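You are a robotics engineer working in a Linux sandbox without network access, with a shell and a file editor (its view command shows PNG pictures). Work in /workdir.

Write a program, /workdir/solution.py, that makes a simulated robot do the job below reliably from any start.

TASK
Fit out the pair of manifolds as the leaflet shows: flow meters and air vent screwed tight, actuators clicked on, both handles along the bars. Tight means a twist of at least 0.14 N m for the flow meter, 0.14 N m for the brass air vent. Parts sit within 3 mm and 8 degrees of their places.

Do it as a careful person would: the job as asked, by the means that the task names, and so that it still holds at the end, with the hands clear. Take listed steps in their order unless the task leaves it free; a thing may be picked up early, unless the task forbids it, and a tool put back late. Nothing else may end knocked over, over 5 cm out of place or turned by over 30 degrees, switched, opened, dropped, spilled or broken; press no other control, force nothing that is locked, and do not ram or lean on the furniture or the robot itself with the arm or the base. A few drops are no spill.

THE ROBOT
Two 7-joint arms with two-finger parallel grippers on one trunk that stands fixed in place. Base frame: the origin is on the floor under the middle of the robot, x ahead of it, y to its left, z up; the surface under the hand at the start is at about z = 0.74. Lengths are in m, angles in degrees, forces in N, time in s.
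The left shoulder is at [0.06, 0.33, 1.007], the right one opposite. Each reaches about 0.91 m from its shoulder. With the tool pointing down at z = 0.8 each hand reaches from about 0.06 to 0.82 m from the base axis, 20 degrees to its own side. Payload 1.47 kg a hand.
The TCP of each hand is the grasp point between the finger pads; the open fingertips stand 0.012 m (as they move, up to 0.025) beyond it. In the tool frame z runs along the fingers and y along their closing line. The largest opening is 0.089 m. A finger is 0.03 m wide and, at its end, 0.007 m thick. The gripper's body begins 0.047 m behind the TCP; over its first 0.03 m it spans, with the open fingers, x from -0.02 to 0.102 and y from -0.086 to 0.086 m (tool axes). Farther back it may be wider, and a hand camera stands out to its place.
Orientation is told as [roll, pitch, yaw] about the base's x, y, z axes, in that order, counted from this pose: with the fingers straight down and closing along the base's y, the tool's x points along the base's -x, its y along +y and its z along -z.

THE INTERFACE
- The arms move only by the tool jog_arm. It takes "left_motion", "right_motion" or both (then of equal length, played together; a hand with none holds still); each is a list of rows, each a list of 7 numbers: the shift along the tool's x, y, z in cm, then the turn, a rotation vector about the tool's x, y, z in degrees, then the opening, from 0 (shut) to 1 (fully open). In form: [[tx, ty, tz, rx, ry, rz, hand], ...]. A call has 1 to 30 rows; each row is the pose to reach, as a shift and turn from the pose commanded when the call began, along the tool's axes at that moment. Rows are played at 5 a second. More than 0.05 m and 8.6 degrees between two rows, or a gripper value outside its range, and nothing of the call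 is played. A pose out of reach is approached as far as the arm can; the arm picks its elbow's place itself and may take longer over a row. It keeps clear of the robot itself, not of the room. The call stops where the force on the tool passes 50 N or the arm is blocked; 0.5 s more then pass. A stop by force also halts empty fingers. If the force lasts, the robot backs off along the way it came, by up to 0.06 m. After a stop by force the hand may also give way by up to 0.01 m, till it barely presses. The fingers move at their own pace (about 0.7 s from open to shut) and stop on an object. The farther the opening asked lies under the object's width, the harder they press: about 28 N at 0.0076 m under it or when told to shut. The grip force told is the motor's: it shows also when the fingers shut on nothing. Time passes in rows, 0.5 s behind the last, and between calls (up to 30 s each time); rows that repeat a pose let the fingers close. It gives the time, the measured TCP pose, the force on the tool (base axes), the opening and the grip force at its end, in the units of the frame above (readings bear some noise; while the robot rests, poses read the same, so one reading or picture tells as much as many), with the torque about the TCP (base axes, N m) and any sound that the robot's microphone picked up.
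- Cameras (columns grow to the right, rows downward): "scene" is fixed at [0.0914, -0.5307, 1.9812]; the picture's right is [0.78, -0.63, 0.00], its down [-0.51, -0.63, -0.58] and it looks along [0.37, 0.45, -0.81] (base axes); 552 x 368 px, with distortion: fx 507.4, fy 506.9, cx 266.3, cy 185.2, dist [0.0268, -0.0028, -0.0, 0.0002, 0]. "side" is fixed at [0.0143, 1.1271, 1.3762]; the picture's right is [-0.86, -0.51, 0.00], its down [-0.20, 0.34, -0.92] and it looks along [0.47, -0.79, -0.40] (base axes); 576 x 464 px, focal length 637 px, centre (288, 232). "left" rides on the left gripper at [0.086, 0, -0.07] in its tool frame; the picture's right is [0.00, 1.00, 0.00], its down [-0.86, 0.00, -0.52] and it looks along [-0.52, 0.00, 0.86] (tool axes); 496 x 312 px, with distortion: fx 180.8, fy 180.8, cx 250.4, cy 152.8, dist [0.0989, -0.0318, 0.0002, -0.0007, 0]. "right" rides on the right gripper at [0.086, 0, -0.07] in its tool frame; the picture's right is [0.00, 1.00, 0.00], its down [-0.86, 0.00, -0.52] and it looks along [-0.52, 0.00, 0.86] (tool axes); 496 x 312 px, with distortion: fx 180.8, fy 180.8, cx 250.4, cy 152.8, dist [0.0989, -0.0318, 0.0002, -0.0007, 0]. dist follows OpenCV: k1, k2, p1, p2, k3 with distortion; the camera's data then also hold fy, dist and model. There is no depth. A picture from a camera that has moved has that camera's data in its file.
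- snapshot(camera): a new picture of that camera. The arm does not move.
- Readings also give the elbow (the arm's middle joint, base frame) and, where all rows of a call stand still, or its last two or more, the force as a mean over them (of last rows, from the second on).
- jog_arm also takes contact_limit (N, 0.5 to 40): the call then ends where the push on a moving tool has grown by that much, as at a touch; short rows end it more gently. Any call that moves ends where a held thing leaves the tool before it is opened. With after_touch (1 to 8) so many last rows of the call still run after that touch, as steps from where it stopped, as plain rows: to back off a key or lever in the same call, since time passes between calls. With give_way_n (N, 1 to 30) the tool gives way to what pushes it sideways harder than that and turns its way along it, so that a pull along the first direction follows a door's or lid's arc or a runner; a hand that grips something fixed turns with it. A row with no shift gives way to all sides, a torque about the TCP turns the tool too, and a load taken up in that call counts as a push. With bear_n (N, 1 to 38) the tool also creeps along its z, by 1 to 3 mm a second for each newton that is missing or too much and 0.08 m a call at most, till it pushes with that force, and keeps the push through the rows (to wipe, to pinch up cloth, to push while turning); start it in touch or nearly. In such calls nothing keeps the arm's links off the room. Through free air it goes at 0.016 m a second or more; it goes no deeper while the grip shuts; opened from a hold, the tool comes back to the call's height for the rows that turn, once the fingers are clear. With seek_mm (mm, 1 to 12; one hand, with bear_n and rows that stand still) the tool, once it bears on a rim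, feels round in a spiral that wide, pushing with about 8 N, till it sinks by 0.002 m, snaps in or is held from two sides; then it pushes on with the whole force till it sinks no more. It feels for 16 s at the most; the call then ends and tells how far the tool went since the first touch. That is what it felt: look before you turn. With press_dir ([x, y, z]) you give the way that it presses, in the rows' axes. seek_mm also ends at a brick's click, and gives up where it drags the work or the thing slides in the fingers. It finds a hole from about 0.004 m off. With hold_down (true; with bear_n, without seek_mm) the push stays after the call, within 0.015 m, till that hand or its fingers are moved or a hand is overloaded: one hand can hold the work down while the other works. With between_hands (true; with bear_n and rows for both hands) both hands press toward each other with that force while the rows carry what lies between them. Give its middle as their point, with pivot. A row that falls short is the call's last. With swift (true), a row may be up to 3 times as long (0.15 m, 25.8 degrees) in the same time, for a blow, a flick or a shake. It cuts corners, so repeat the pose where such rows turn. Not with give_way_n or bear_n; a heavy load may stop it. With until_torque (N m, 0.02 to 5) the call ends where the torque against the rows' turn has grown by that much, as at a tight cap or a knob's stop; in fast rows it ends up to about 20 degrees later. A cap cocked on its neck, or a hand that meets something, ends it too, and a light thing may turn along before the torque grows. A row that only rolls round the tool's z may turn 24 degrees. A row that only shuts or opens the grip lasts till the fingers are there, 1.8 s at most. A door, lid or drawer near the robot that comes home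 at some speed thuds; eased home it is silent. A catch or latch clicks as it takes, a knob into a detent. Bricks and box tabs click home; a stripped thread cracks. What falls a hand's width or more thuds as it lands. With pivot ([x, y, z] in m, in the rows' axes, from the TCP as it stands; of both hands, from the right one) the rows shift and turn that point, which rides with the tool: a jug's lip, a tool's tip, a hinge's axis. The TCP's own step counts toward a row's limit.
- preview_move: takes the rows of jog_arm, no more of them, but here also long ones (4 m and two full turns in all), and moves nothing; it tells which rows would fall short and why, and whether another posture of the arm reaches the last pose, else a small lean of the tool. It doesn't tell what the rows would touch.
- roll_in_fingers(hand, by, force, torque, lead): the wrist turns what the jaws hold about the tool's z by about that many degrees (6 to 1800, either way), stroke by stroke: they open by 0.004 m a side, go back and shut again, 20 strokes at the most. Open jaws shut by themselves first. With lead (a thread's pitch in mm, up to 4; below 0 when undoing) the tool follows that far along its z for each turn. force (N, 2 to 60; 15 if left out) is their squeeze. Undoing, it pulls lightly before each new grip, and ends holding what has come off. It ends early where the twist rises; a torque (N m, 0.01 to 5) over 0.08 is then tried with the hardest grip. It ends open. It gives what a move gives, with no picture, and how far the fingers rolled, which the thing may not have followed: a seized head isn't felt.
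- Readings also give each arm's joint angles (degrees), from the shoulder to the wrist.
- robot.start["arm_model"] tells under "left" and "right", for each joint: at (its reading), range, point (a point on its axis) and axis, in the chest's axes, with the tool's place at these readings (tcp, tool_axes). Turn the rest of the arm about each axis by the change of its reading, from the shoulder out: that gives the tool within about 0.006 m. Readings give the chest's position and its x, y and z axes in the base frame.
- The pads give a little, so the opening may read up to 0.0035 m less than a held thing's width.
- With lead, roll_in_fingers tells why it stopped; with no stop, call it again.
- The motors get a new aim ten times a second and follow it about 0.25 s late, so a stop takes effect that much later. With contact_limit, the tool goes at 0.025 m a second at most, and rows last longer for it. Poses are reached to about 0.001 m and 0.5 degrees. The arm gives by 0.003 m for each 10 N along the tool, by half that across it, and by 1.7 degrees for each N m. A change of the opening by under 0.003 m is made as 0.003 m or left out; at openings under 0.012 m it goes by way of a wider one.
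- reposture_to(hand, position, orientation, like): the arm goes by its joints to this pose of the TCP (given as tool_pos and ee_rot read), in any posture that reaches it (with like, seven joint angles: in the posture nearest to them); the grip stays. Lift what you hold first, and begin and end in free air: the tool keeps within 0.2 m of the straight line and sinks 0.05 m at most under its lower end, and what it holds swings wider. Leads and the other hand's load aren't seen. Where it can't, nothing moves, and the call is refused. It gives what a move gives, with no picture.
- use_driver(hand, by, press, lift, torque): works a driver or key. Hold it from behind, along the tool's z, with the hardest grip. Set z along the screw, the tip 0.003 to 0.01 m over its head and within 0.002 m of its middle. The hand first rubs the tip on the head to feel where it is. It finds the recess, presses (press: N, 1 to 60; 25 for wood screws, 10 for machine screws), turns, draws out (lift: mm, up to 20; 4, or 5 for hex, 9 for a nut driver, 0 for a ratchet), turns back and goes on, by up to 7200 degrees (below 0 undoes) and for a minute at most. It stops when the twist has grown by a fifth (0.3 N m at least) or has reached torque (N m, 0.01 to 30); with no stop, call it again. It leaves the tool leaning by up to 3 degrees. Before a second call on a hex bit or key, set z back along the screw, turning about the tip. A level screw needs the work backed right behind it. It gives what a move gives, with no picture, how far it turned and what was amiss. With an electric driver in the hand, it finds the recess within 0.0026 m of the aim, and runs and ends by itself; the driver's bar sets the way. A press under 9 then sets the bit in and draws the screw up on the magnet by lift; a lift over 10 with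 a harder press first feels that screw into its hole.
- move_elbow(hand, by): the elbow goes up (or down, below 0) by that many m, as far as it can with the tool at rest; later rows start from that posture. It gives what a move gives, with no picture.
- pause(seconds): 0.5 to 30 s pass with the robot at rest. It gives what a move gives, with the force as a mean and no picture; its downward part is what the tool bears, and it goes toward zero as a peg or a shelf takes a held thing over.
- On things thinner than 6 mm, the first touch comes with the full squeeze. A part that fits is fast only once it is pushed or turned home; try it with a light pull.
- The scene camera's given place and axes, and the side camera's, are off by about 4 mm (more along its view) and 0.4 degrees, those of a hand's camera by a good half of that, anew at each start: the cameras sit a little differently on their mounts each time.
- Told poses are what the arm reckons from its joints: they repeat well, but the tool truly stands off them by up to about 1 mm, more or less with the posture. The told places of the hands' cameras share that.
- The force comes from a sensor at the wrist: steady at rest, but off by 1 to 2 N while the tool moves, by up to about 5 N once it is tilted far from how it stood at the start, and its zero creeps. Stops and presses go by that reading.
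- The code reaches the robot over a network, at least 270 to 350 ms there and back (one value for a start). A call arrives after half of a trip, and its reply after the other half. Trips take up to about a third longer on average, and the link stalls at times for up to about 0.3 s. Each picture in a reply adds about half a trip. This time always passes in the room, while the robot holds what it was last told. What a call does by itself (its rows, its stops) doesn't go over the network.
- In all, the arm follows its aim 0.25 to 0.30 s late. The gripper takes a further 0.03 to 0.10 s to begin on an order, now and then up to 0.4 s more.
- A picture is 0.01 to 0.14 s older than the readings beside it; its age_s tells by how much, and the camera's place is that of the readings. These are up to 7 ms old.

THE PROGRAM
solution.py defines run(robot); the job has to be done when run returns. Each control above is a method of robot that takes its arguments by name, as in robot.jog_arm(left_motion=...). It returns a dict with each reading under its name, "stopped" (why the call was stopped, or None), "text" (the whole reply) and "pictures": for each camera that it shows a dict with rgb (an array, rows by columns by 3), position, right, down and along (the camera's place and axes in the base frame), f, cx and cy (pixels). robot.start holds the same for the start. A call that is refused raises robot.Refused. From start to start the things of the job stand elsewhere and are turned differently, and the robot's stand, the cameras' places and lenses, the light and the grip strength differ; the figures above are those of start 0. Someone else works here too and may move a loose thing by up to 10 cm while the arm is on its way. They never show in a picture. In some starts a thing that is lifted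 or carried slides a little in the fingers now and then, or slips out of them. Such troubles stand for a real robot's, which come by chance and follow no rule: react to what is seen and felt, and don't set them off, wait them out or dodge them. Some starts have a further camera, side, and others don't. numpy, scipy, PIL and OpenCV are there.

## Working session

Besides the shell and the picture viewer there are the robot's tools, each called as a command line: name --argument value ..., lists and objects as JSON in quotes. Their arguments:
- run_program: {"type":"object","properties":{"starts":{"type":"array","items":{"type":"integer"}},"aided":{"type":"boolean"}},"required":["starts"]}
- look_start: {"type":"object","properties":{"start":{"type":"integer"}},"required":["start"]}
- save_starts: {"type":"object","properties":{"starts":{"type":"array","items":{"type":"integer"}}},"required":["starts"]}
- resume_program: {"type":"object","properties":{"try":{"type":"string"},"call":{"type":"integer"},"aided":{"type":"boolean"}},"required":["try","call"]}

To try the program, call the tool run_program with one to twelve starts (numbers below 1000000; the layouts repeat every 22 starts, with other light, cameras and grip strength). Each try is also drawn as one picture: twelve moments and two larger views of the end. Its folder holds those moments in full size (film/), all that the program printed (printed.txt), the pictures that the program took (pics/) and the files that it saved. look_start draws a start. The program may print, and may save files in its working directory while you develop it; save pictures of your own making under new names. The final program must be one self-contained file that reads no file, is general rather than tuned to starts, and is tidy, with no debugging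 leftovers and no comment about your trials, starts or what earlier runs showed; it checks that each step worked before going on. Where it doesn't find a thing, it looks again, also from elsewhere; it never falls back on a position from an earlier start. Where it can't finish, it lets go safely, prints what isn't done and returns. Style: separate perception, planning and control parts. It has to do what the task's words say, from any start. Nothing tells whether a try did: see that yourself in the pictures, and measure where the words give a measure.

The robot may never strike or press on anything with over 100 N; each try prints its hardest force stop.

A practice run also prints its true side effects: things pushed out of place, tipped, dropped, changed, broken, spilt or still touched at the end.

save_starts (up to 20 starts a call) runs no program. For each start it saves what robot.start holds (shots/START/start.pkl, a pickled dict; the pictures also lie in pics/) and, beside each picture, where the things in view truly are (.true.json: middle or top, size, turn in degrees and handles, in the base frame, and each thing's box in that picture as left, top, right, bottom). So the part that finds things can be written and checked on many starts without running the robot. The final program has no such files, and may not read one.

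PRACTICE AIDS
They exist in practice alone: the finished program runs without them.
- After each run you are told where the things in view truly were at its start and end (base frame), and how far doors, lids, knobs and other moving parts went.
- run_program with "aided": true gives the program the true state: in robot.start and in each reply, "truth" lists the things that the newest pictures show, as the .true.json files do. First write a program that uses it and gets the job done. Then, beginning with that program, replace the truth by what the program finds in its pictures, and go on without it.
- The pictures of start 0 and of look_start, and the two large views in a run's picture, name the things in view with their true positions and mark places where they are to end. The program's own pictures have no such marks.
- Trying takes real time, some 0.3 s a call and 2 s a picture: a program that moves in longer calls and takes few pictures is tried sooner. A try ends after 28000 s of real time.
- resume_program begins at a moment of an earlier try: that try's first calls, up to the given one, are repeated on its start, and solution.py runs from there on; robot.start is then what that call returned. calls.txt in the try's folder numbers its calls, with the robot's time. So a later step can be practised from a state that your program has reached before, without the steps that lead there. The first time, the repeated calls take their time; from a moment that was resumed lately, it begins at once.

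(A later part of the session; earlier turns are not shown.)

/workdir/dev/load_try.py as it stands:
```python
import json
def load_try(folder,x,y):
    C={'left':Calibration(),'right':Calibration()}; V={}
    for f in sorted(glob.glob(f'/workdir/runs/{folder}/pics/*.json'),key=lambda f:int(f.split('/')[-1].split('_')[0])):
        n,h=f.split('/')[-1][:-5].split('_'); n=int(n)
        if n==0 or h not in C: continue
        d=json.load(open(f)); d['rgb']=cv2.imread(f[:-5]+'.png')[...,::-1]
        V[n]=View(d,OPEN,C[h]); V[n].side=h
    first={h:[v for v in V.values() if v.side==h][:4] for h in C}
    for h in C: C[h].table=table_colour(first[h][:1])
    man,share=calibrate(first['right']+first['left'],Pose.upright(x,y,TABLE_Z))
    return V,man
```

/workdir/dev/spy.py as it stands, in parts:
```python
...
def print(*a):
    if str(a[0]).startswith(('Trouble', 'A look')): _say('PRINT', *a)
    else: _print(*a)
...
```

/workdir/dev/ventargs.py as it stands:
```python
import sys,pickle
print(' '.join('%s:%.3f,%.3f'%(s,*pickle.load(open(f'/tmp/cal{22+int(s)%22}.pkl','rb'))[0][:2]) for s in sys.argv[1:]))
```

```bash
cd /workdir && python - <<'E'
import cv2,numpy as np,glob
ims=[]
for n in (313,319,328,635,642,644,649,651,654):
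    f=glob.glob(f'runs/039_start124/pics/{n}_*.png')[0]
    im=cv2.imread(f); im=(255*(im/255)**0.8).astype(np.uint8); cv2.putText(im,f.split('/')[-1],(4,16),0,0.55,(0,255,255),1); ims.append(im)
cv2.imwrite('v/s124_trouble.png',np.vstack([np.hstack(ims[i:i+3]) for i in (0,3,6)]))
E
```

```text
(no output)
```

View /workdir/v/s124_trouble.png

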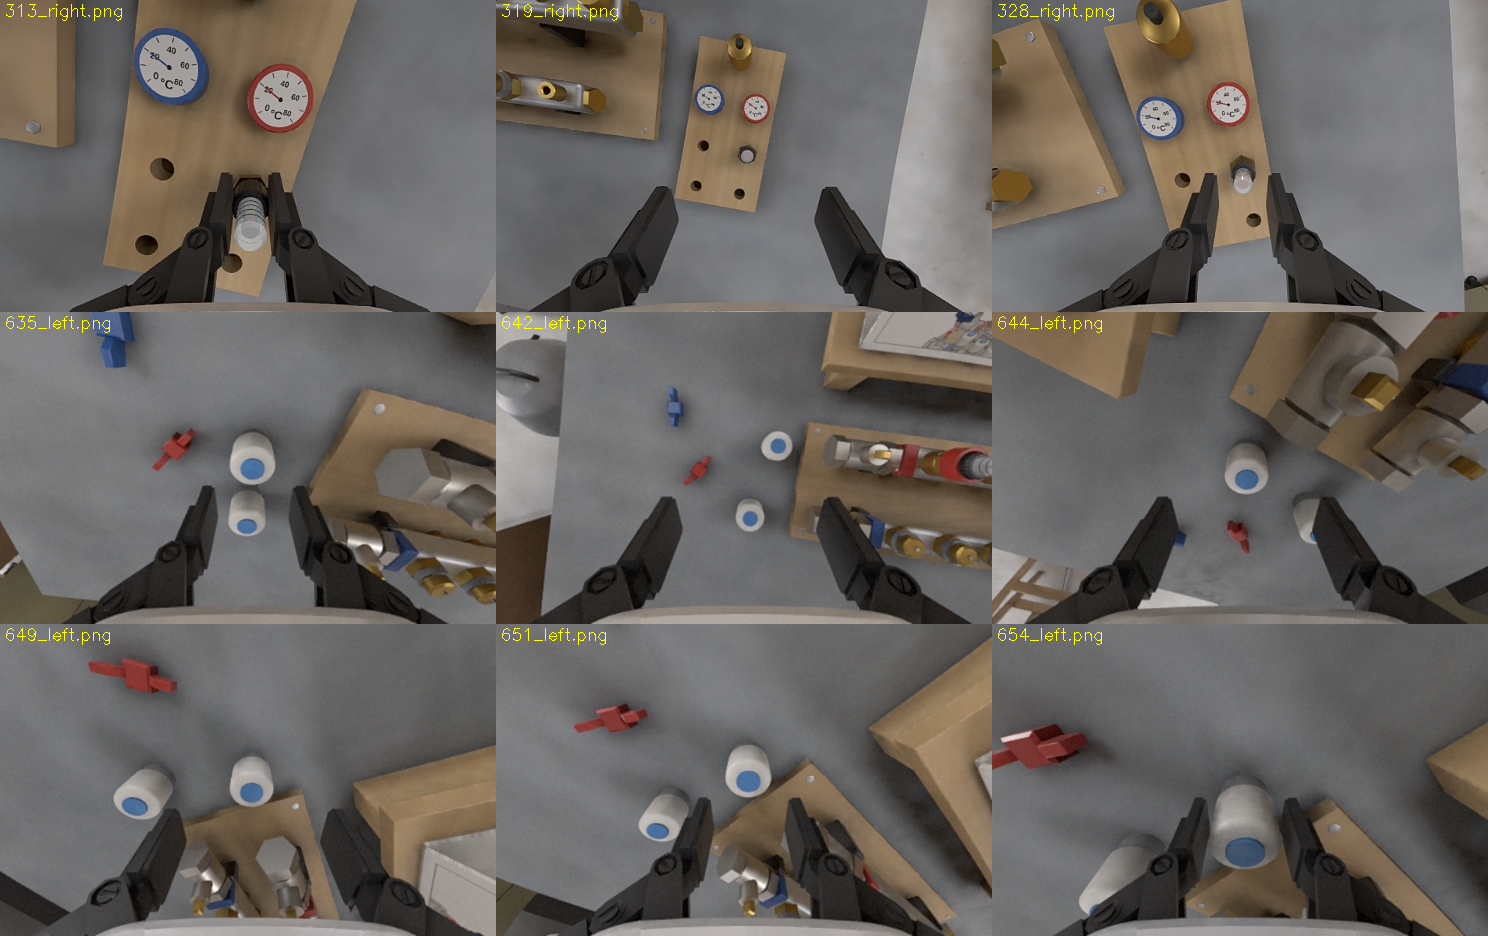

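```bash
cd /workdir && python - <<'E'
import cv2,numpy as np,glob
for name,ss in (('a',range(113,119)),('b',range(119,125))):
    T=[]
    for s in ss:
        fs=sorted(glob.glob(f'runs/039_start{s}/film/*.png'))
        a,b=[cv2.imread(f) for f in (fs[0],fs[-1])]
        p=[cv2.resize((255*(i/255)**0.8).astype(np.uint8),(450,300),interpolation=cv2.INTER_AREA) for i in (a,b)]
        cv2.putText(p[0],f'{s} first',(4,16),0,0.55,(0,255,255),1); cv2.putText(p[1],f'{s} last',(4,16),0,0.55,(0,255,255),1)
        T.append(np.hstack(p))
    cv2.imwrite(f'v/ends039{name}.png',np.vstack([np.hstack(T[i:i+2]) for i in (0,2,4)]))
print(a.shape)
E
```

```text
(400, 640, 3)
```

View /workdir/v/ends039a.png

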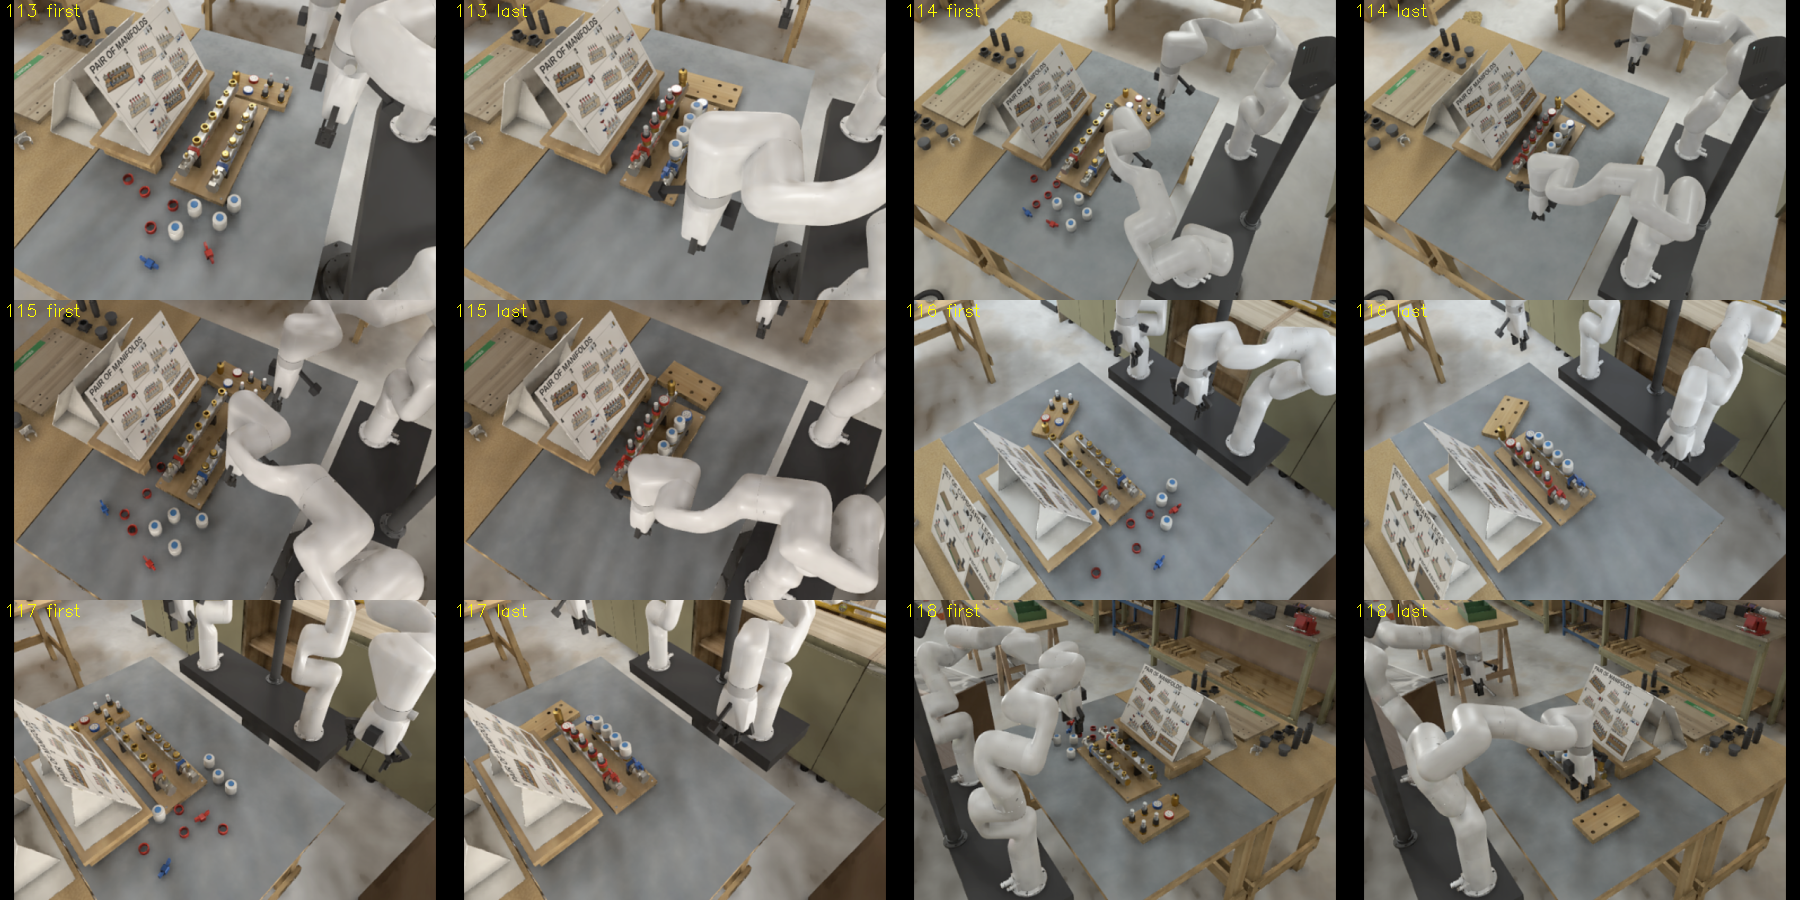

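View /workdir/v/ends039b.png

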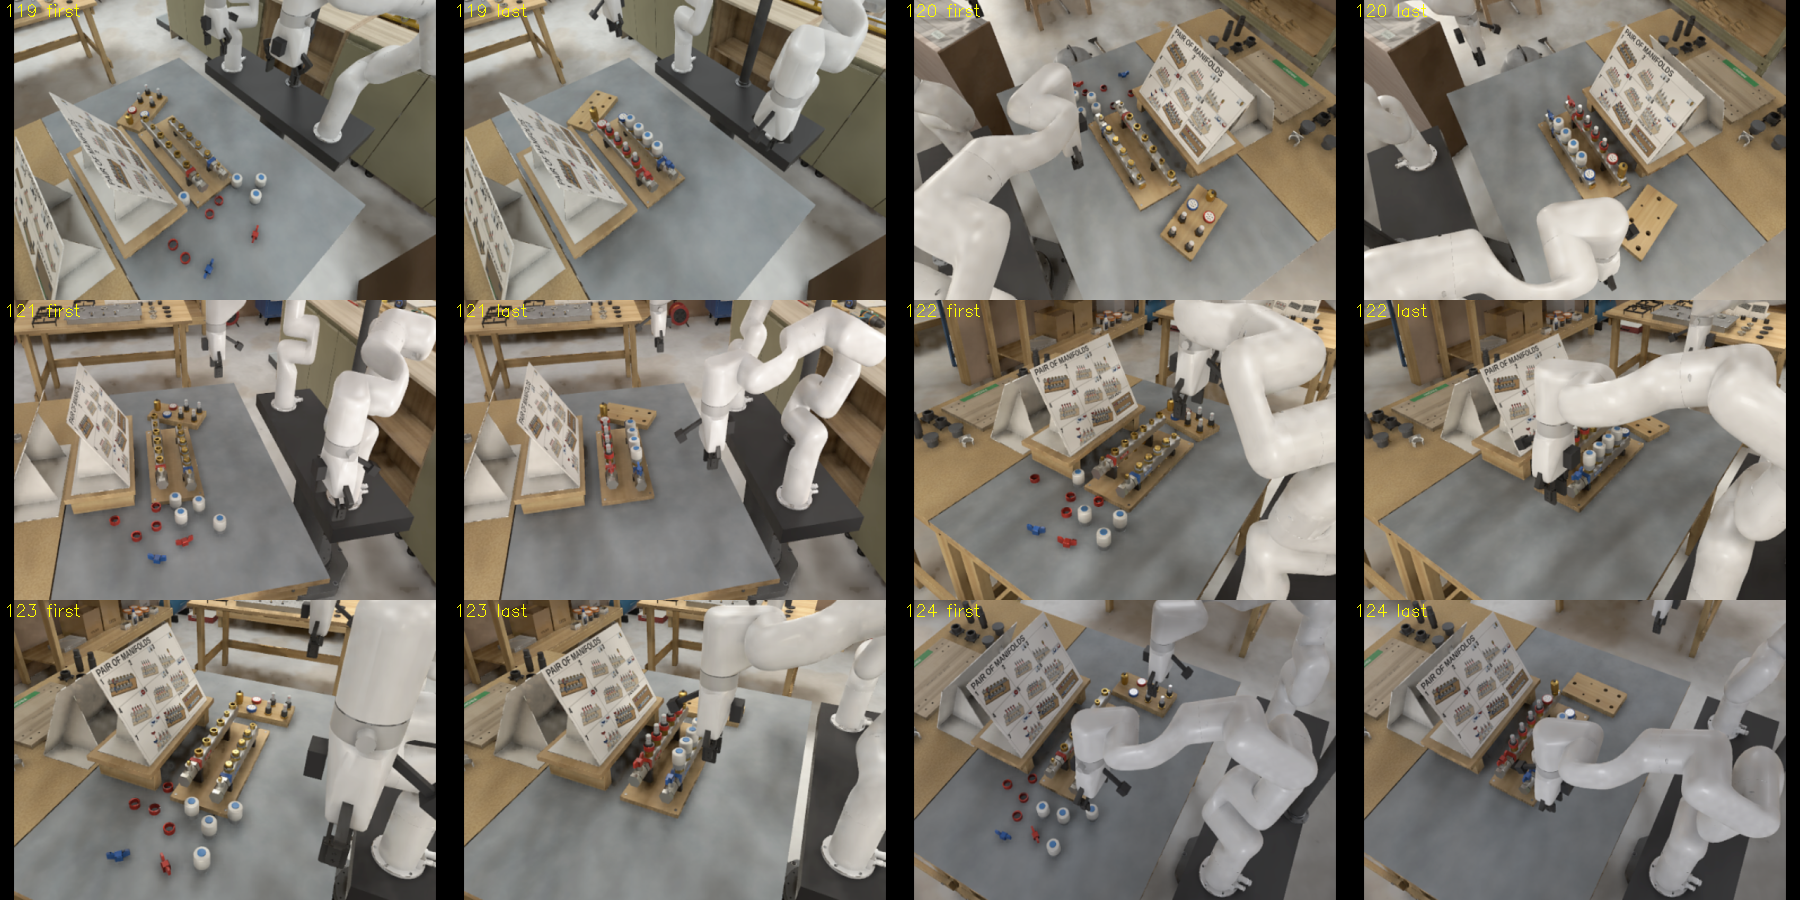

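run_program --starts '[125,126,127,128,129,130,131,132,133,134]' --aided false

```text
start 125: the program ran to its end; ended at 1562 s after 719 calls; force stops 0; side effects: none; picture: runs/040_start125/film.png
truly, at the start (base frame, m): red lock ring middle [0.778, 0.23, 0.747], turned -81.0 degrees; red lock ring middle [0.857, 0.296, 0.747], turned -125.0 degrees; red lock ring middle [0.734, 0.362, 0.747], turned -73.0 degrees; red lock ring middle [0.851, 0.373, 0.747], turned -96.0 degrees; red thermometer middle [0.659, -0.39, 0.764], turned -106.0 degrees; red butterfly handle middle [0.509, 0.428, 0.752], turned -15.0 degrees; blue thermometer middle [0.678, -0.323, 0.764], turned -106.0 degrees; blue butterfly handle middle [0.706, 0.45, 0.752], turned -26.0 degrees; flow meter middle [0.549, -0.285, 0.785], turned -106.0 degrees; valve actuator middle [0.473, 0.185, 0.766], turned -101.0 degrees; flow meter middle [0.611, -0.303, 0.785], turned -91.0 degrees; valve actuator middle [0.52, 0.255, 0.766], turned -69.0 degrees; flow meter middle [0.529, -0.352, 0.785], turned -76.0 degrees; valve actuator middle [0.672, 0.296, 0.766], turned -92.0 degrees; flow meter middle [0.592, -0.37, 0.785], turned -61.0 degrees; valve actuator middle [0.581, 0.379, 0.766], turned -92.0 degrees
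truly, at the end (base frame, m): red lock ring middle [0.706, 0.115, 0.863], turned -141.0 degrees; red lock ring middle [0.705, 0.055, 0.863], turned -160.0 degrees; red lock ring middle [0.705, -0.064, 0.863], turned -103.0 degrees; red lock ring middle [0.705, -0.006, 0.863], turned -155.0 degrees; red thermometer middle [0.705, -0.125, 0.848], turned -91.0 degrees; red butterfly handle middle [0.705, 0.185, 0.86], turned -90.0 degrees; blue thermometer middle [0.605, -0.125, 0.823], turned -92.0 degrees; blue butterfly handle middle [0.605, 0.185, 0.835], turned -90.0 degrees; flow meter middle [0.705, -0.065, 0.87], turned 121.0 degrees; valve actuator middle [0.605, -0.065, 0.849], turned -116.0 degrees; flow meter middle [0.705, 0.115, 0.87], turned -161.0 degrees; valve actuator middle [0.605, 0.055, 0.849], turned -114.0 degrees; flow meter middle [0.705, 0.055, 0.87], turned 119.0 degrees; valve actuator middle [0.605, 0.115, 0.849], turned -137.0 degrees; flow meter middle [0.705, -0.005, 0.87], turned 166.0 degrees; valve actuator middle [0.605, -0.005, 0.849], turned -152.0 degrees
All parts are fitted.

start 126: the program ran to its end; ended at 1450 s after 700 calls; force stops 0; side effects: none; picture: runs/040_start126/film.png
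truly, at the start (base frame, m): red lock ring middle [0.69, 0.285, 0.747], turned -83.0 degrees; red lock ring middle [0.705, 0.339, 0.747], turned -100.0 degrees; red lock ring middle [0.77, 0.273, 0.747], turned -88.0 degrees; red lock ring middle [0.764, 0.403, 0.747], turned -72.0 degrees; red thermometer middle [0.836, -0.368, 0.764], turned -89.0 degrees; red butterfly handle middle [0.623, 0.457, 0.752], turned 7.0 degrees; blue thermometer middle [0.835, -0.298, 0.764], turned -89.0 degrees; blue butterfly handle middle [0.721, 0.463, 0.752], turned -19.0 degrees; flow meter middle [0.7, -0.301, 0.785], turned -89.0 degrees; valve actuator middle [0.45, 0.281, 0.766], turned -52.0 degrees; flow meter middle [0.765, -0.3, 0.785], turned -74.0 degrees; valve actuator middle [0.504, 0.397, 0.766], turned -51.0 degrees; flow meter middle [0.701, -0.371, 0.785], turned -59.0 degrees; valve actuator middle [0.775, 0.204, 0.766], turned -127.0 degrees; flow meter middle [0.766, -0.37, 0.785], turned -44.0 degrees; valve actuator middle [0.621, 0.286, 0.766], turned -126.0 degrees
truly, at the end (base frame, m): red lock ring middle [0.705, 0.055, 0.863], turned -98.0 degrees; red lock ring middle [0.705, -0.005, 0.863], turned -160.0 degrees; red lock ring middle [0.705, 0.115, 0.863], turned -104.0 degrees; red lock ring middle [0.705, -0.065, 0.863], turned -118.0 degrees; red thermometer middle [0.705, -0.125, 0.848], turned -91.0 degrees; red butterfly handle middle [0.705, 0.185, 0.86], turned -90.0 degrees; blue butterfly handle middle [0.605, 0.185, 0.835], turned -90.0 degrees; flow meter middle [0.705, 0.055, 0.87], turned 150.0 degrees; valve actuator middle [0.605, 0.055, 0.849], turned -112.0 degrees; flow meter middle [0.705, 0.115, 0.87], turned 169.0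 degrees; valve actuator middle [0.605, -0.005, 0.849], turned -125.0 degrees; flow meter middle [0.705, -0.065, 0.87], turned 166.0 degrees; valve actuator middle [0.605, 0.115, 0.849], turned -7.0 degrees; flow meter middle [0.705, -0.005, 0.87], turned 180.0 degrees; valve actuator middle [0.605, -0.065, 0.849], turned -156.0 degrees; brass air vent middle [0.705, -0.185, 0.869], turned -178.0 degrees
All parts are fitted.

start 127: the program ran to its end; ended at 1512 s after 706 calls; force stops 0; side effects: none; picture: runs/040_start127/film.png
truly, at the start (base frame, m): red lock ring middle [0.662, 0.296, 0.747], turned -78.0 degrees; red lock ring middle [0.744, 0.382, 0.747], turned -87.0 degrees; red lock ring middle [0.781, 0.305, 0.747], turned -87.0 degrees; red lock ring middle [0.823, 0.362, 0.747], turned -103.0 degrees; red thermometer middle [0.702, -0.373, 0.764], turned -78.0 degrees; red butterfly handle middle [0.541, 0.428, 0.752], turned 10.0 degrees; blue thermometer middle [0.688, -0.305, 0.764], turned -78.0 degrees; blue butterfly handle middle [0.681, 0.417, 0.752], turned -7.0 degrees; flow meter middle [0.556, -0.332, 0.785], turned -78.0 degrees; valve actuator middle [0.522, 0.25, 0.766], turned -121.0 degrees; flow meter middle [0.62, -0.319, 0.785], turned -63.0 degrees; valve actuator middle [0.504, 0.326, 0.766], turned -124.0 degrees; flow meter middle [0.57, -0.401, 0.785], turned -48.0 degrees; valve actuator middle [0.772, 0.2, 0.766], turned -86.0 degrees; flow meter middle [0.634, -0.388, 0.785], turned -33.0 degrees; valve actuator middle [0.601, 0.299, 0.766], turned -88.0 degrees
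truly, at the end (base frame, m): red lock ring middle [0.705, -0.004, 0.863], turned -138.0 degrees; red lock ring middle [0.705, 0.055, 0.863], turned -118.0 degrees; red lock ring middle [0.705, -0.065, 0.863], turned -118.0 degrees; red lock ring middle [0.705, 0.116, 0.863], turned -163.0 degrees; red thermometer middle [0.705, -0.125, 0.848], turned -92.0 degrees; red butterfly handle middle [0.705, 0.185, 0.86], turned -90.0 degrees; blue thermometer middle [0.605, -0.125, 0.823], turned -91.0 degrees; blue butterfly handle middle [0.605, 0.185, 0.835], turned -90.0 degrees; flow meter middle [0.705, 0.055, 0.87], turned 169.0 degrees; valve actuator middle [0.605, 0.055, 0.849], turned -166.0 degrees; flow meter middle [0.705, -0.005, 0.87], turned 165.0 degrees; valve actuator middle [0.605, -0.065, 0.849], turned -154.0 degrees; flow meter middle [0.705, -0.065, 0.87], turned 180.0 degrees; valve actuator middle [0.605, 0.115, 0.849], turned 34.0 degrees; flow meter middle [0.705, 0.115, 0.87], turned 166.0 degrees; valve actuator middle [0.605, -0.005, 0.849], turned -148.0 degrees
Trouble: the lock ring is not between the fingers
All parts are fitted.

start 128: the program ran to its end; ended at 1715 s after 791 calls; force stops 0; side effects: none; picture: runs/040_start128/film.png
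truly, at the start (base frame, m): red lock ring middle [0.731, 0.154, 0.747], turned -84.0 degrees; red lock ring middle [0.686, 0.352, 0.747], turned -70.0 degrees; red lock ring middle [0.794, 0.223, 0.747], turned -98.0 degrees; red lock ring middle [0.823, 0.284, 0.747], turned -59.0 degrees; red thermometer middle [0.584, -0.442, 0.764], turned -107.0 degrees; red butterfly handle middle [0.552, 0.38, 0.752], turned -8.0 degrees; blue thermometer middle [0.605, -0.376, 0.764], turned -107.0 degrees; blue butterfly handle middle [0.647, 0.419, 0.752], turned 3.0 degrees; flow meter middle [0.476, -0.335, 0.785], turned -107.0 degrees; valve actuator middle [0.473, 0.145, 0.766], turned -75.0 degrees; flow meter middle [0.538, -0.355, 0.785], turned -92.0 degrees; valve actuator middle [0.533, 0.237, 0.766], turned -78.0 degrees; flow meter middle [0.455, -0.402, 0.785], turned -77.0 degrees; valve actuator middle [0.605, 0.243, 0.766], turned -81.0 degrees; flow meter middle [0.517, -0.421, 0.785], turned -62.0 degrees; valve actuator middle [0.614, 0.31, 0.766], turned -96.0 degrees
truly, at the end (base frame, m): red lock ring middle [0.656, 0.065, 0.863], turned -25.0 degrees; red lock ring middle [0.655, -0.114, 0.863], turned -116.0 degrees; red lock ring middle [0.655, 0.006, 0.863], turned -30.0 degrees; red lock ring middle [0.654, -0.054, 0.863], turned -119.0 degrees; red thermometer middle [0.656, -0.174, 0.848], turned -87.0 degrees; red butterfly handle middle [0.655, 0.136, 0.86], turned -90.0 degrees; blue thermometer middle [0.555, -0.175, 0.823], turned -91.0 degrees; blue butterfly handle middle [0.555, 0.136, 0.835], turned -90.0 degrees; flow meter middle [0.655, 0.005, 0.87], turned 120.0 degrees; valve actuator middle [0.555, -0.055, 0.849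], turned -105.0 degrees; flow meter middle [0.655, 0.065, 0.87], turned 153.0 degrees; valve actuator middle [0.555, -0.115, 0.849], turned -109.0 degrees; flow meter middle [0.655, -0.115, 0.87], turned 153.0 degrees; valve actuator middle [0.555, 0.065, 0.849], turned -127.0 degrees; flow meter middle [0.655, -0.055, 0.87], turned -174.0 degrees; valve actuator middle [0.555, 0.005, 0.849], turned -172.0 degrees
Trouble: the lock ring slipped out of the fingers
All parts are fitted.

start 129: the program ran to its end; ended at 1460 s after 694 calls; force stops 0; side effects: none; picture: runs/040_start129/film.png
truly, at the start (base frame, m): red lock ring middle [0.727, 0.296, 0.747], turned -88.0 degrees; red lock ring middle [0.738, 0.366, 0.747], turned -93.0 degrees; red lock ring middle [0.681, 0.362, 0.747], turned -99.0 degrees; red lock ring middle [0.88, 0.295, 0.747], turned -115.0 degrees; red thermometer middle [0.596, -0.33, 0.764], turned -104.0 degrees; red butterfly handle middle [0.543, 0.459, 0.752], turned -32.0 degrees; blue thermometer middle [0.613, -0.262, 0.764], turned -104.0 degrees; blue butterfly handle middle [0.863, 0.43, 0.752], turned -6.0 degrees; flow meter middle [0.482, -0.228, 0.785], turned -104.0 degrees; valve actuator middle [0.58, 0.255, 0.766], turned -84.0 degrees; flow meter middle [0.545, -0.244, 0.785], turned -89.0 degrees; valve actuator middle [0.475, 0.343, 0.766], turned -125.0 degrees; flow meter middle [0.465, -0.296, 0.785], turned -74.0 degrees; valve actuator middle [0.659, 0.282, 0.766], turned -60.0 degrees; flow meter middle [0.528, -0.312, 0.785], turned -59.0 degrees; valve actuator middle [0.597, 0.375, 0.766], turned -109.0 degrees
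truly, at the end (base frame, m): red lock ring middle [0.705, 0.055, 0.863], turned -89.0 degrees; red lock ring middle [0.704, -0.005, 0.863], turned -122.0 degrees; red lock ring middle [0.705, -0.064, 0.863], turned -129.0 degrees; red lock ring middle [0.705, 0.115, 0.863], turned -100.0 degrees; red thermometer middle [0.705, -0.125, 0.848], turned -91.0 degrees; red butterfly handle middle [0.705, 0.185, 0.86], turned -90.0 degrees; blue thermometer middle [0.605, -0.125, 0.823], turned -91.0 degrees; blue butterfly handle middle [0.605, 0.185, 0.835], turned -90.0 degrees; flow meter middle [0.705, 0.115, 0.87], turned 140.0 degrees; valve actuator middle [0.605, 0.115, 0.849], turned -85.0 degrees; flow meter middle [0.705, -0.005, 0.87], turned 120.0 degrees; valve actuator middle [0.605, -0.065, 0.849], turned -155.0 degrees; flow meter middle [0.705, -0.065, 0.87], turned 150.0 degrees; valve actuator middle [0.605, -0.005, 0.849], turned -120.0 degrees; flow meter middle [0.705, 0.055, 0.87], turned -180.0 degrees; valve actuator middle [0.605, 0.055, 0.849], turned -169.0 degrees
All parts are fitted.

start 130: the program ran to its end; ended at 1517 s after 705 calls; force stops 0; side effects: none; picture: runs/040_start130/film.png
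truly, at the start (base frame, m): red lock ring middle [0.728, 0.265, 0.747], turned -80.0 degrees; red lock ring middle [0.705, 0.366, 0.747], turned -112.0 degrees; red lock ring middle [0.877, 0.266, 0.747], turned -116.0 degrees; red lock ring middle [0.9, 0.322, 0.747], turned -91.0 degrees; red thermometer middle [0.595, -0.342, 0.764], turned -104.0 degrees; red butterfly handle middle [0.564, 0.421, 0.752], turned 10.0 degrees; blue thermometer middle [0.612, -0.274, 0.764], turned -104.0 degrees; blue butterfly handle middle [0.629, 0.478, 0.752], turned 1.0 degrees; flow meter middle [0.48, -0.243, 0.785], turned -104.0 degrees; valve actuator middle [0.518, 0.238, 0.766], turned -71.0 degrees; flow meter middle [0.544, -0.258, 0.785], turned -89.0 degrees; valve actuator middle [0.49, 0.349, 0.766], turned -120.0 degrees; flow meter middle [0.464, -0.311, 0.785], turned -74.0 degrees; valve actuator middle [0.665, 0.29, 0.766], turned -68.0 degrees; flow meter middle [0.527, -0.326, 0.785], turned -59.0 degrees; valve actuator middle [0.593, 0.361, 0.766], turned -81.0 degrees
truly, at the end (base frame, m): red lock ring middle [0.705, -0.004, 0.863], turned -34.0 degrees; red lock ring middle [0.704, -0.065, 0.863], turned -142.0 degrees; red lock ring middle [0.705, 0.115, 0.863], turned -130.0 degrees; red lock ring middle [0.705, 0.055, 0.863], turned -61.0 degrees; red thermometer middle [0.705, -0.125, 0.848], turned -91.0 degrees; red butterfly handle middle [0.705, 0.185, 0.86], turned -90.0 degrees; blue thermometer middle [0.605, -0.125, 0.823], turned -92.0 degrees; blue butterfly handle middle [0.605, 0.185, 0.835], turned -90.0 degrees; flow meter middle [0.705, 0.115, 0.87], turned 139.0 degrees; valve actuator middle [0.605, 0.055, 0.849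], turned -116.0 degrees; flow meter middle [0.705, -0.005, 0.87], turned 135.0 degrees; valve actuator middle [0.605, -0.065, 0.849], turned -149.0 degrees; flow meter middle [0.705, -0.065, 0.87], turned 150.0 degrees; valve actuator middle [0.605, 0.115, 0.849], turned -128.0 degrees; flow meter middle [0.705, 0.055, 0.87], turned -180.0 degrees; valve actuator middle [0.605, -0.005, 0.849], turned -140.0 degrees
All parts are fitted.

start 131: the program ran to its end; ended at 1481 s after 719 calls; force stops 0; side effects: none; picture: runs/040_start131/film.png
truly, at the start (base frame, m): red lock ring middle [0.776, 0.241, 0.747], turned -87.0 degrees; red lock ring middle [0.745, 0.35, 0.747], turned -80.0 degrees; red lock ring middle [0.885, 0.283, 0.747], turned -83.0 degrees; red lock ring middle [0.898, 0.34, 0.747], turned -88.0 degrees; red thermometer middle [0.64, -0.396, 0.764], turned -106.0 degrees; red butterfly handle middle [0.563, 0.436, 0.752], turned -20.0 degrees; blue thermometer middle [0.659, -0.329, 0.764], turned -106.0 degrees; blue butterfly handle middle [0.791, 0.408, 0.752], turned 9.0 degrees; flow meter middle [0.529, -0.292, 0.785], turned -106.0 degrees; valve actuator middle [0.514, 0.31, 0.766], turned -68.0 degrees; flow meter middle [0.591, -0.31, 0.785], turned -91.0 degrees; valve actuator middle [0.593, 0.298, 0.766], turned -60.0 degrees; flow meter middle [0.51, -0.359, 0.785], turned -76.0 degrees; valve actuator middle [0.665, 0.295, 0.766], turned -90.0 degrees; flow meter middle [0.572, -0.377, 0.785], turned -61.0 degrees; valve actuator middle [0.618, 0.37, 0.766], turned -82.0 degrees
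truly, at the end (base frame, m): red lock ring middle [0.705, -0.004, 0.863], turned -118.0 degrees; red lock ring middle [0.705, -0.064, 0.863], turned -126.0 degrees; red lock ring middle [0.705, 0.115, 0.863], turned -98.0 degrees; red lock ring middle [0.705, 0.055, 0.863], turned -73.0 degrees; red thermometer middle [0.705, -0.125, 0.848], turned -92.0 degrees; red butterfly handle middle [0.705, 0.185, 0.86], turned -90.0 degrees; blue thermometer middle [0.605, -0.125, 0.823], turned -91.0 degrees; blue butterfly handle middle [0.605, 0.185, 0.835], turned -90.0 degrees; flow meter middle [0.705, -0.065, 0.87], turned 120.0 degrees; valve actuator middle [0.605, -0.065, 0.849], turned -98.0 degrees; flow meter middle [0.705, 0.115, 0.87], turned -165.0 degrees; valve actuator middle [0.605, 0.055, 0.849], turned -120.0 degrees; flow meter middle [0.705, 0.055, 0.87], turned 164.0 degrees; valve actuator middle [0.605, -0.005, 0.849], turned -151.0 degrees; flow meter middle [0.705, -0.005, 0.87], turned 165.0 degrees; valve actuator middle [0.605, 0.115, 0.849], turned -142.0 degrees
All parts are fitted.

start 132: the program ran to its end; ended at 1544 s after 720 calls; force stops 0; side effects: none; picture: runs/040_start132/film.png
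truly, at the start (base frame, m): red lock ring middle [0.703, 0.276, 0.747], turned -96.0 degrees; red lock ring middle [0.731, 0.348, 0.747], turned -91.0 degrees; red lock ring middle [0.781, 0.209, 0.747], turned -95.0 degrees; red lock ring middle [0.906, 0.318, 0.747], turned -67.0 degrees; red thermometer middle [0.667, -0.339, 0.764], turned -96.0 degrees; red butterfly handle middle [0.542, 0.448, 0.752], turned -39.0 degrees; blue thermometer middle [0.674, -0.269, 0.764], turned -96.0 degrees; blue butterfly handle middle [0.724, 0.44, 0.752], turned 9.0 degrees; flow meter middle [0.54, -0.254, 0.785], turned -96.0 degrees; valve actuator middle [0.471, 0.195, 0.766], turned -103.0 degrees; flow meter middle [0.605, -0.261, 0.785], turned -81.0 degrees; valve actuator middle [0.561, 0.33, 0.766], turned -62.0 degrees; flow meter middle [0.532, -0.324, 0.785], turned -66.0 degrees; valve actuator middle [0.633, 0.261, 0.766], turned -73.0 degrees; flow meter middle [0.597, -0.331, 0.785], turned -51.0 degrees; valve actuator middle [0.668, 0.368, 0.766], turned -113.0 degrees
truly, at the end (base frame, m): red lock ring middle [0.705, -0.005, 0.863], turned -94.0 degrees; red lock ring middle [0.705, -0.065, 0.863], turned -121.0 degrees; red lock ring middle [0.705, 0.115, 0.863], turned -126.0 degrees; red lock ring middle [0.705, 0.055, 0.863], turned -38.0 degrees; red thermometer middle [0.705, -0.125, 0.848], turned -92.0 degrees; red butterfly handle middle [0.705, 0.186, 0.86], turned -90.0 degrees; blue thermometer middle [0.605, -0.124, 0.823], turned -91.0 degrees; blue butterfly handle middle [0.605, 0.186, 0.835], turned -90.0 degrees; flow meter middle [0.705, 0.115, 0.87], turned 136.0 degrees; valve actuator middle [0.605, -0.005, 0.849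], turned -149.0 degrees; flow meter middle [0.705, 0.055, 0.87], turned 151.0 degrees; valve actuator middle [0.605, -0.065, 0.849], turned -93.0 degrees; flow meter middle [0.705, -0.065, 0.87], turned 166.0 degrees; valve actuator middle [0.605, 0.115, 0.849], turned -163.0 degrees; flow meter middle [0.705, -0.005, 0.87], turned 180.0 degrees; valve actuator middle [0.605, 0.055, 0.849], turned -173.0 degrees
Trouble: the fingers have no proper hold of the lock ring
All parts are fitted.

start 133: the program ran to its end; ended at 1526 s after 729 calls; force stops 0; side effects: none; picture: runs/040_start133/film.png
truly, at the start (base frame, m): red lock ring middle [0.691, 0.261, 0.747], turned -93.0 degrees; red lock ring middle [0.697, 0.408, 0.747], turned -92.0 degrees; red lock ring middle [0.892, 0.277, 0.747], turned -121.0 degrees; red lock ring middle [0.834, 0.285, 0.747], turned -112.0 degrees; red thermometer middle [0.754, -0.351, 0.764], turned -67.0 degrees; red butterfly handle middle [0.584, 0.405, 0.752], turned -13.0 degrees; blue thermometer middle [0.726, -0.287, 0.764], turned -67.0 degrees; blue butterfly handle middle [0.66, 0.342, 0.752], turned -4.0 degrees; flow meter middle [0.602, -0.341, 0.785], turned -67.0 degrees; valve actuator middle [0.453, 0.168, 0.766], turned -90.0 degrees; flow meter middle [0.662, -0.315, 0.785], turned -52.0 degrees; valve actuator middle [0.517, 0.335, 0.766], turned -75.0 degrees; flow meter middle [0.63, -0.405, 0.785], turned -37.0 degrees; valve actuator middle [0.775, 0.203, 0.766], turned -115.0 degrees; flow meter middle [0.689, -0.379, 0.785], turned -22.0 degrees; valve actuator middle [0.585, 0.316, 0.766], turned -104.0 degrees
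truly, at the end (base frame, m): red lock ring middle [0.704, -0.005, 0.863], turned -32.0 degrees; red lock ring middle [0.705, -0.064, 0.863], turned -122.0 degrees; red lock ring middle [0.706, 0.115, 0.863], turned -137.0 degrees; red lock ring middle [0.705, 0.055, 0.863], turned -51.0 degrees; red thermometer middle [0.705, -0.125, 0.848], turned -89.0 degrees; red butterfly handle middle [0.705, 0.185, 0.86], turned -90.0 degrees; blue thermometer middle [0.605, -0.125, 0.823], turned -91.0 degrees; blue butterfly handle middle [0.605, 0.185, 0.835], turned -90.0 degrees; flow meter middle [0.705, -0.005, 0.87], turned 166.0 degrees; valve actuator middle [0.605, 0.055, 0.849], turned -137.0 degrees; flow meter middle [0.705, -0.065, 0.87], turned 166.0 degrees; valve actuator middle [0.605, -0.065, 0.849], turned -106.0 degrees; flow meter middle [0.705, 0.055, 0.87], turned -150.0 degrees; valve actuator middle [0.605, 0.115, 0.849], turned 2.0 degrees; flow meter middle [0.705, 0.115, 0.87], turned -132.0 degrees; valve actuator middle [0.605, -0.005, 0.849], turned -164.0 degrees
All parts are fitted.

start 134: the program ran to its end; ended at 1594 s after 721 calls; force stops 0; side effects: none; picture: runs/040_start134/film.png
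truly, at the start (base frame, m): red lock ring middle [0.736, 0.305, 0.747], turned -116.0 degrees; red lock ring middle [0.73, 0.36, 0.747], turned -90.0 degrees; red lock ring middle [0.905, 0.272, 0.747], turned -107.0 degrees; red lock ring middle [0.812, 0.276, 0.747], turned -94.0 degrees; red thermometer middle [0.683, -0.334, 0.764], turned -84.0 degrees; red butterfly handle middle [0.703, 0.479, 0.752], turned -7.0 degrees; blue thermometer middle [0.676, -0.264, 0.764], turned -84.0 degrees; blue butterfly handle middle [0.785, 0.418, 0.752], turned 18.0 degrees; flow meter middle [0.542, -0.277, 0.785], turned -84.0 degrees; valve actuator middle [0.548, 0.307, 0.766], turned -75.0 degrees; flow meter middle [0.607, -0.271, 0.785], turned -69.0 degrees; valve actuator middle [0.477, 0.293, 0.766], turned -56.0 degrees; flow meter middle [0.549, -0.347, 0.785], turned -54.0 degrees; valve actuator middle [0.663, 0.262, 0.766], turned -83.0 degrees; flow meter middle [0.614, -0.34, 0.785], turned -39.0 degrees; valve actuator middle [0.67, 0.363, 0.766], turned -67.0 degrees
truly, at the end (base frame, m): red lock ring middle [0.705, -0.065, 0.863], turned -116.0 degrees; red lock ring middle [0.705, -0.004, 0.863], turned -120.0 degrees; red lock ring middle [0.705, 0.116, 0.863], turned -122.0 degrees; red lock ring middle [0.705, 0.056, 0.863], turned -109.0 degrees; red thermometer middle [0.705, -0.125, 0.848], turned -92.0 degrees; red butterfly handle middle [0.705, 0.185, 0.86], turned -90.0 degrees; blue thermometer middle [0.605, -0.125, 0.823], turned -91.0 degrees; blue butterfly handle middle [0.605, 0.185, 0.835], turned -90.0 degrees; flow meter middle [0.705, 0.055, 0.87], turned 150.0 degrees; valve actuator middle [0.605, -0.065, 0.849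], turned -104.0 degrees; flow meter middle [0.705, 0.115, 0.87], turned 170.0 degrees; valve actuator middle [0.605, 0.055, 0.849], turned -116.0 degrees; flow meter middle [0.705, -0.065, 0.87], turned 180.0 degrees; valve actuator middle [0.605, 0.115, 0.849], turned -52.0 degrees; flow meter middle [0.705, -0.005, 0.87], turned 180.0 degrees; valve actuator middle [0.605, -0.005, 0.849], turned -128.0 degrees
Trouble: the blue handle is not between the fingers
All parts are fitted.
```

```bash
cd /workdir && export OMP_NUM_THREADS=1; timeout 500 python dev/ventmeasure.py 040 $(python dev/ventargs.py 125 126 127 128 129 130 131 132 133 134) 2>&1 | tail -12; cat dev/dialcheck.py; timeout 70 python dev/dialcheck.py 040_start126
```

```text
125 screwings 5 views 8 last 731 of 781 fit 0.59 offset mm [-0.4  0.1 -0.1] tilt 0.3
126 screwings 5 views 8 last 713 of 759 fit 0.68 offset mm [ 0.6 -0.5 -0.2] tilt 0.8
127 screwings 5 views 8 last 724 of 767 fit 0.57 offset mm [ 0.7  0.1 -1. ] tilt 1.2
128 screwings 5 views 10 last 804 of 852 fit 0.50 offset mm [ 0.1 -0.8 -0.2] tilt 0.6
129 screwings 5 views 9 last 706 of 753 fit 0.57 offset mm [-0.4 -0.3 -0.4] tilt 0.3
130 screwings 5 views 10 last 718 of 766 fit 0.65 offset mm [-0.9  0.4  0.5] tilt 0.6
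131 screwings 5 views 11 last 730 of 779 fit 0.57 offset mm [-0.1  0.6  1.1] tilt 0.5
132 screwings 5 views 11 last 735 of 781 fit 0.50 offset mm [ 0.1 -0.6 -0.2] tilt 0.5
133 screwings 5 views 9 last 739 of 788 fit 0.71 offset mm [-0.1  0.4  0.4] tilt 0.3
134 screwings 5 views 8 last 714 of 783 fit 0.57 offset mm [ 0.4  0.9 -0.1] tilt 1.3
"""dialcheck.py folder... : seated thermometers measured in the last right-hand pictures"""
exec(open('/workdir/dev/lib.py').read()); exec(open('/workdir/dev/load_try.py').read())
ims=[]
for folder in sys.argv[1:]:
    start=int(folder.split('start')[1]); at,ax,_,_=pickle.load(open(f'/tmp/cal{22+start%22}.pkl','rb'))
    V,man=load_try(folder,at[0],at[1])
    for sl in [s for s in leaflet() if s.kind.dial]:
        place=man@sl.place; others=[Body(MANIFOLD,man)]
        ks=[k for k in V if np.linalg.norm(V[k].eye-place.at)<0.2 and V[k].shows(Body(sl.kind.solids,place),others) and facing(Part(sl.kind,place),V[k])>0.6]
        k=ks[-1]; v=V[k]; p=sight_fitted(v,Part(sl.kind,place),others); o=place.inverse()@p
        print(folder,sl.name,k,'offset',(o.at/MM).round(1),'yaw %.1f'%o.yaw); ims.append(crop(v,place.apply(UP*0.02),0.06,[Body(sl.kind.solids,place)],400))
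sheet(ims,4)
040_start126 blue thermometer 688 offset [ 0.4 -0.1 -0.7] yaw -0.5
040_start126 red thermometer 713 offset [-0.2 -0.5 -1.3] yaw -0.5
```

```bash
cd /workdir && python - <<'E'
import cv2,numpy as np,glob
T=[]
for s in range(125,135):
    fs=sorted(glob.glob(f'runs/040_start{s}/film/*.png'))
    a,b=[cv2.imread(f) for f in (fs[0],fs[-1])]
    p=[cv2.resize((255*(i/255)**0.8).astype(np.uint8),(450,282),interpolation=cv2.INTER_AREA) for i in (a,b)]
    cv2.putText(p[0],f'{s} first',(4,16),0,0.55,(0,255,255),1); cv2.putText(p[1],f'{s} last',(4,16),0,0.55,(0,255,255),1)
    T.append(np.hstack(p))
cv2.imwrite('v/ends040.png',np.vstack([np.hstack(T[i:i+2]) for i in range(0,10,2)]))
E
cmp solution.py runs/040_start134/solution.py && cmp solution.py runs/039_start113/solution.py && echo "same file as tried"; grep -n -E "open\(|pickle|json|imwrite|imread|truth|sleep|np\.load|np\.save|TODO|debug" solution.py; grep -n "^import\|^from" solution.py; grep -n "print(" solution.py; grep -n -i -E "#.*(trial|earlier|start [0-9]|run [0-9])" solution.py; sed -n 1,30p solution.py
```

```text
same file as tried
7:from dataclasses import dataclass, field, replace
8:from functools import cached_property, lru_cache, partial
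9:from itertools import combinations, product
11:import cv2
12:import numpy as np
13:from scipy.ndimage import gaussian_filter1d, map_coordinates
14:from scipy.optimize import least_squares
15:from scipy.spatial.transform import Rotation
2186:            print(f"A look is left out: {mishap}")
2474:            print(f"Trouble: {mishap}")
2500:    print("Not done: " + ", ".join(undone) if undone else "All parts are fitted.")
"""Fit out a pair of heating manifolds as their leaflet shows.

The file has five parts: shapes (what the things look like), perception,
planning, control and the job itself. Lengths are in metres and angles in
degrees unless a name says otherwise.
"""
from dataclasses import dataclass, field, replace
from functools import cached_property, lru_cache, partial
from itertools import combinations, product

import cv2
import numpy as np
from scipy.ndimage import gaussian_filter1d, map_coordinates
from scipy.optimize import least_squares
from scipy.spatial.transform import Rotation

MM = 0.001
TABLE_Z = 0.74
UP = np.array([0.0, 0.0, 1.0])
TOOL_DOWN = np.diag([-1.0, 1.0, -1.0])


def turn_about(vector):
    """Rotation matrix of a rotation vector."""
    return cv2.Rodrigues(np.radians(np.asarray(vector, float)))[0]


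def turn(axis, degrees):
    """Rotation matrix about the coordinate axis x, y or z."""
    return turn_about([degrees * (axis == name) for name in "xyz"])
```

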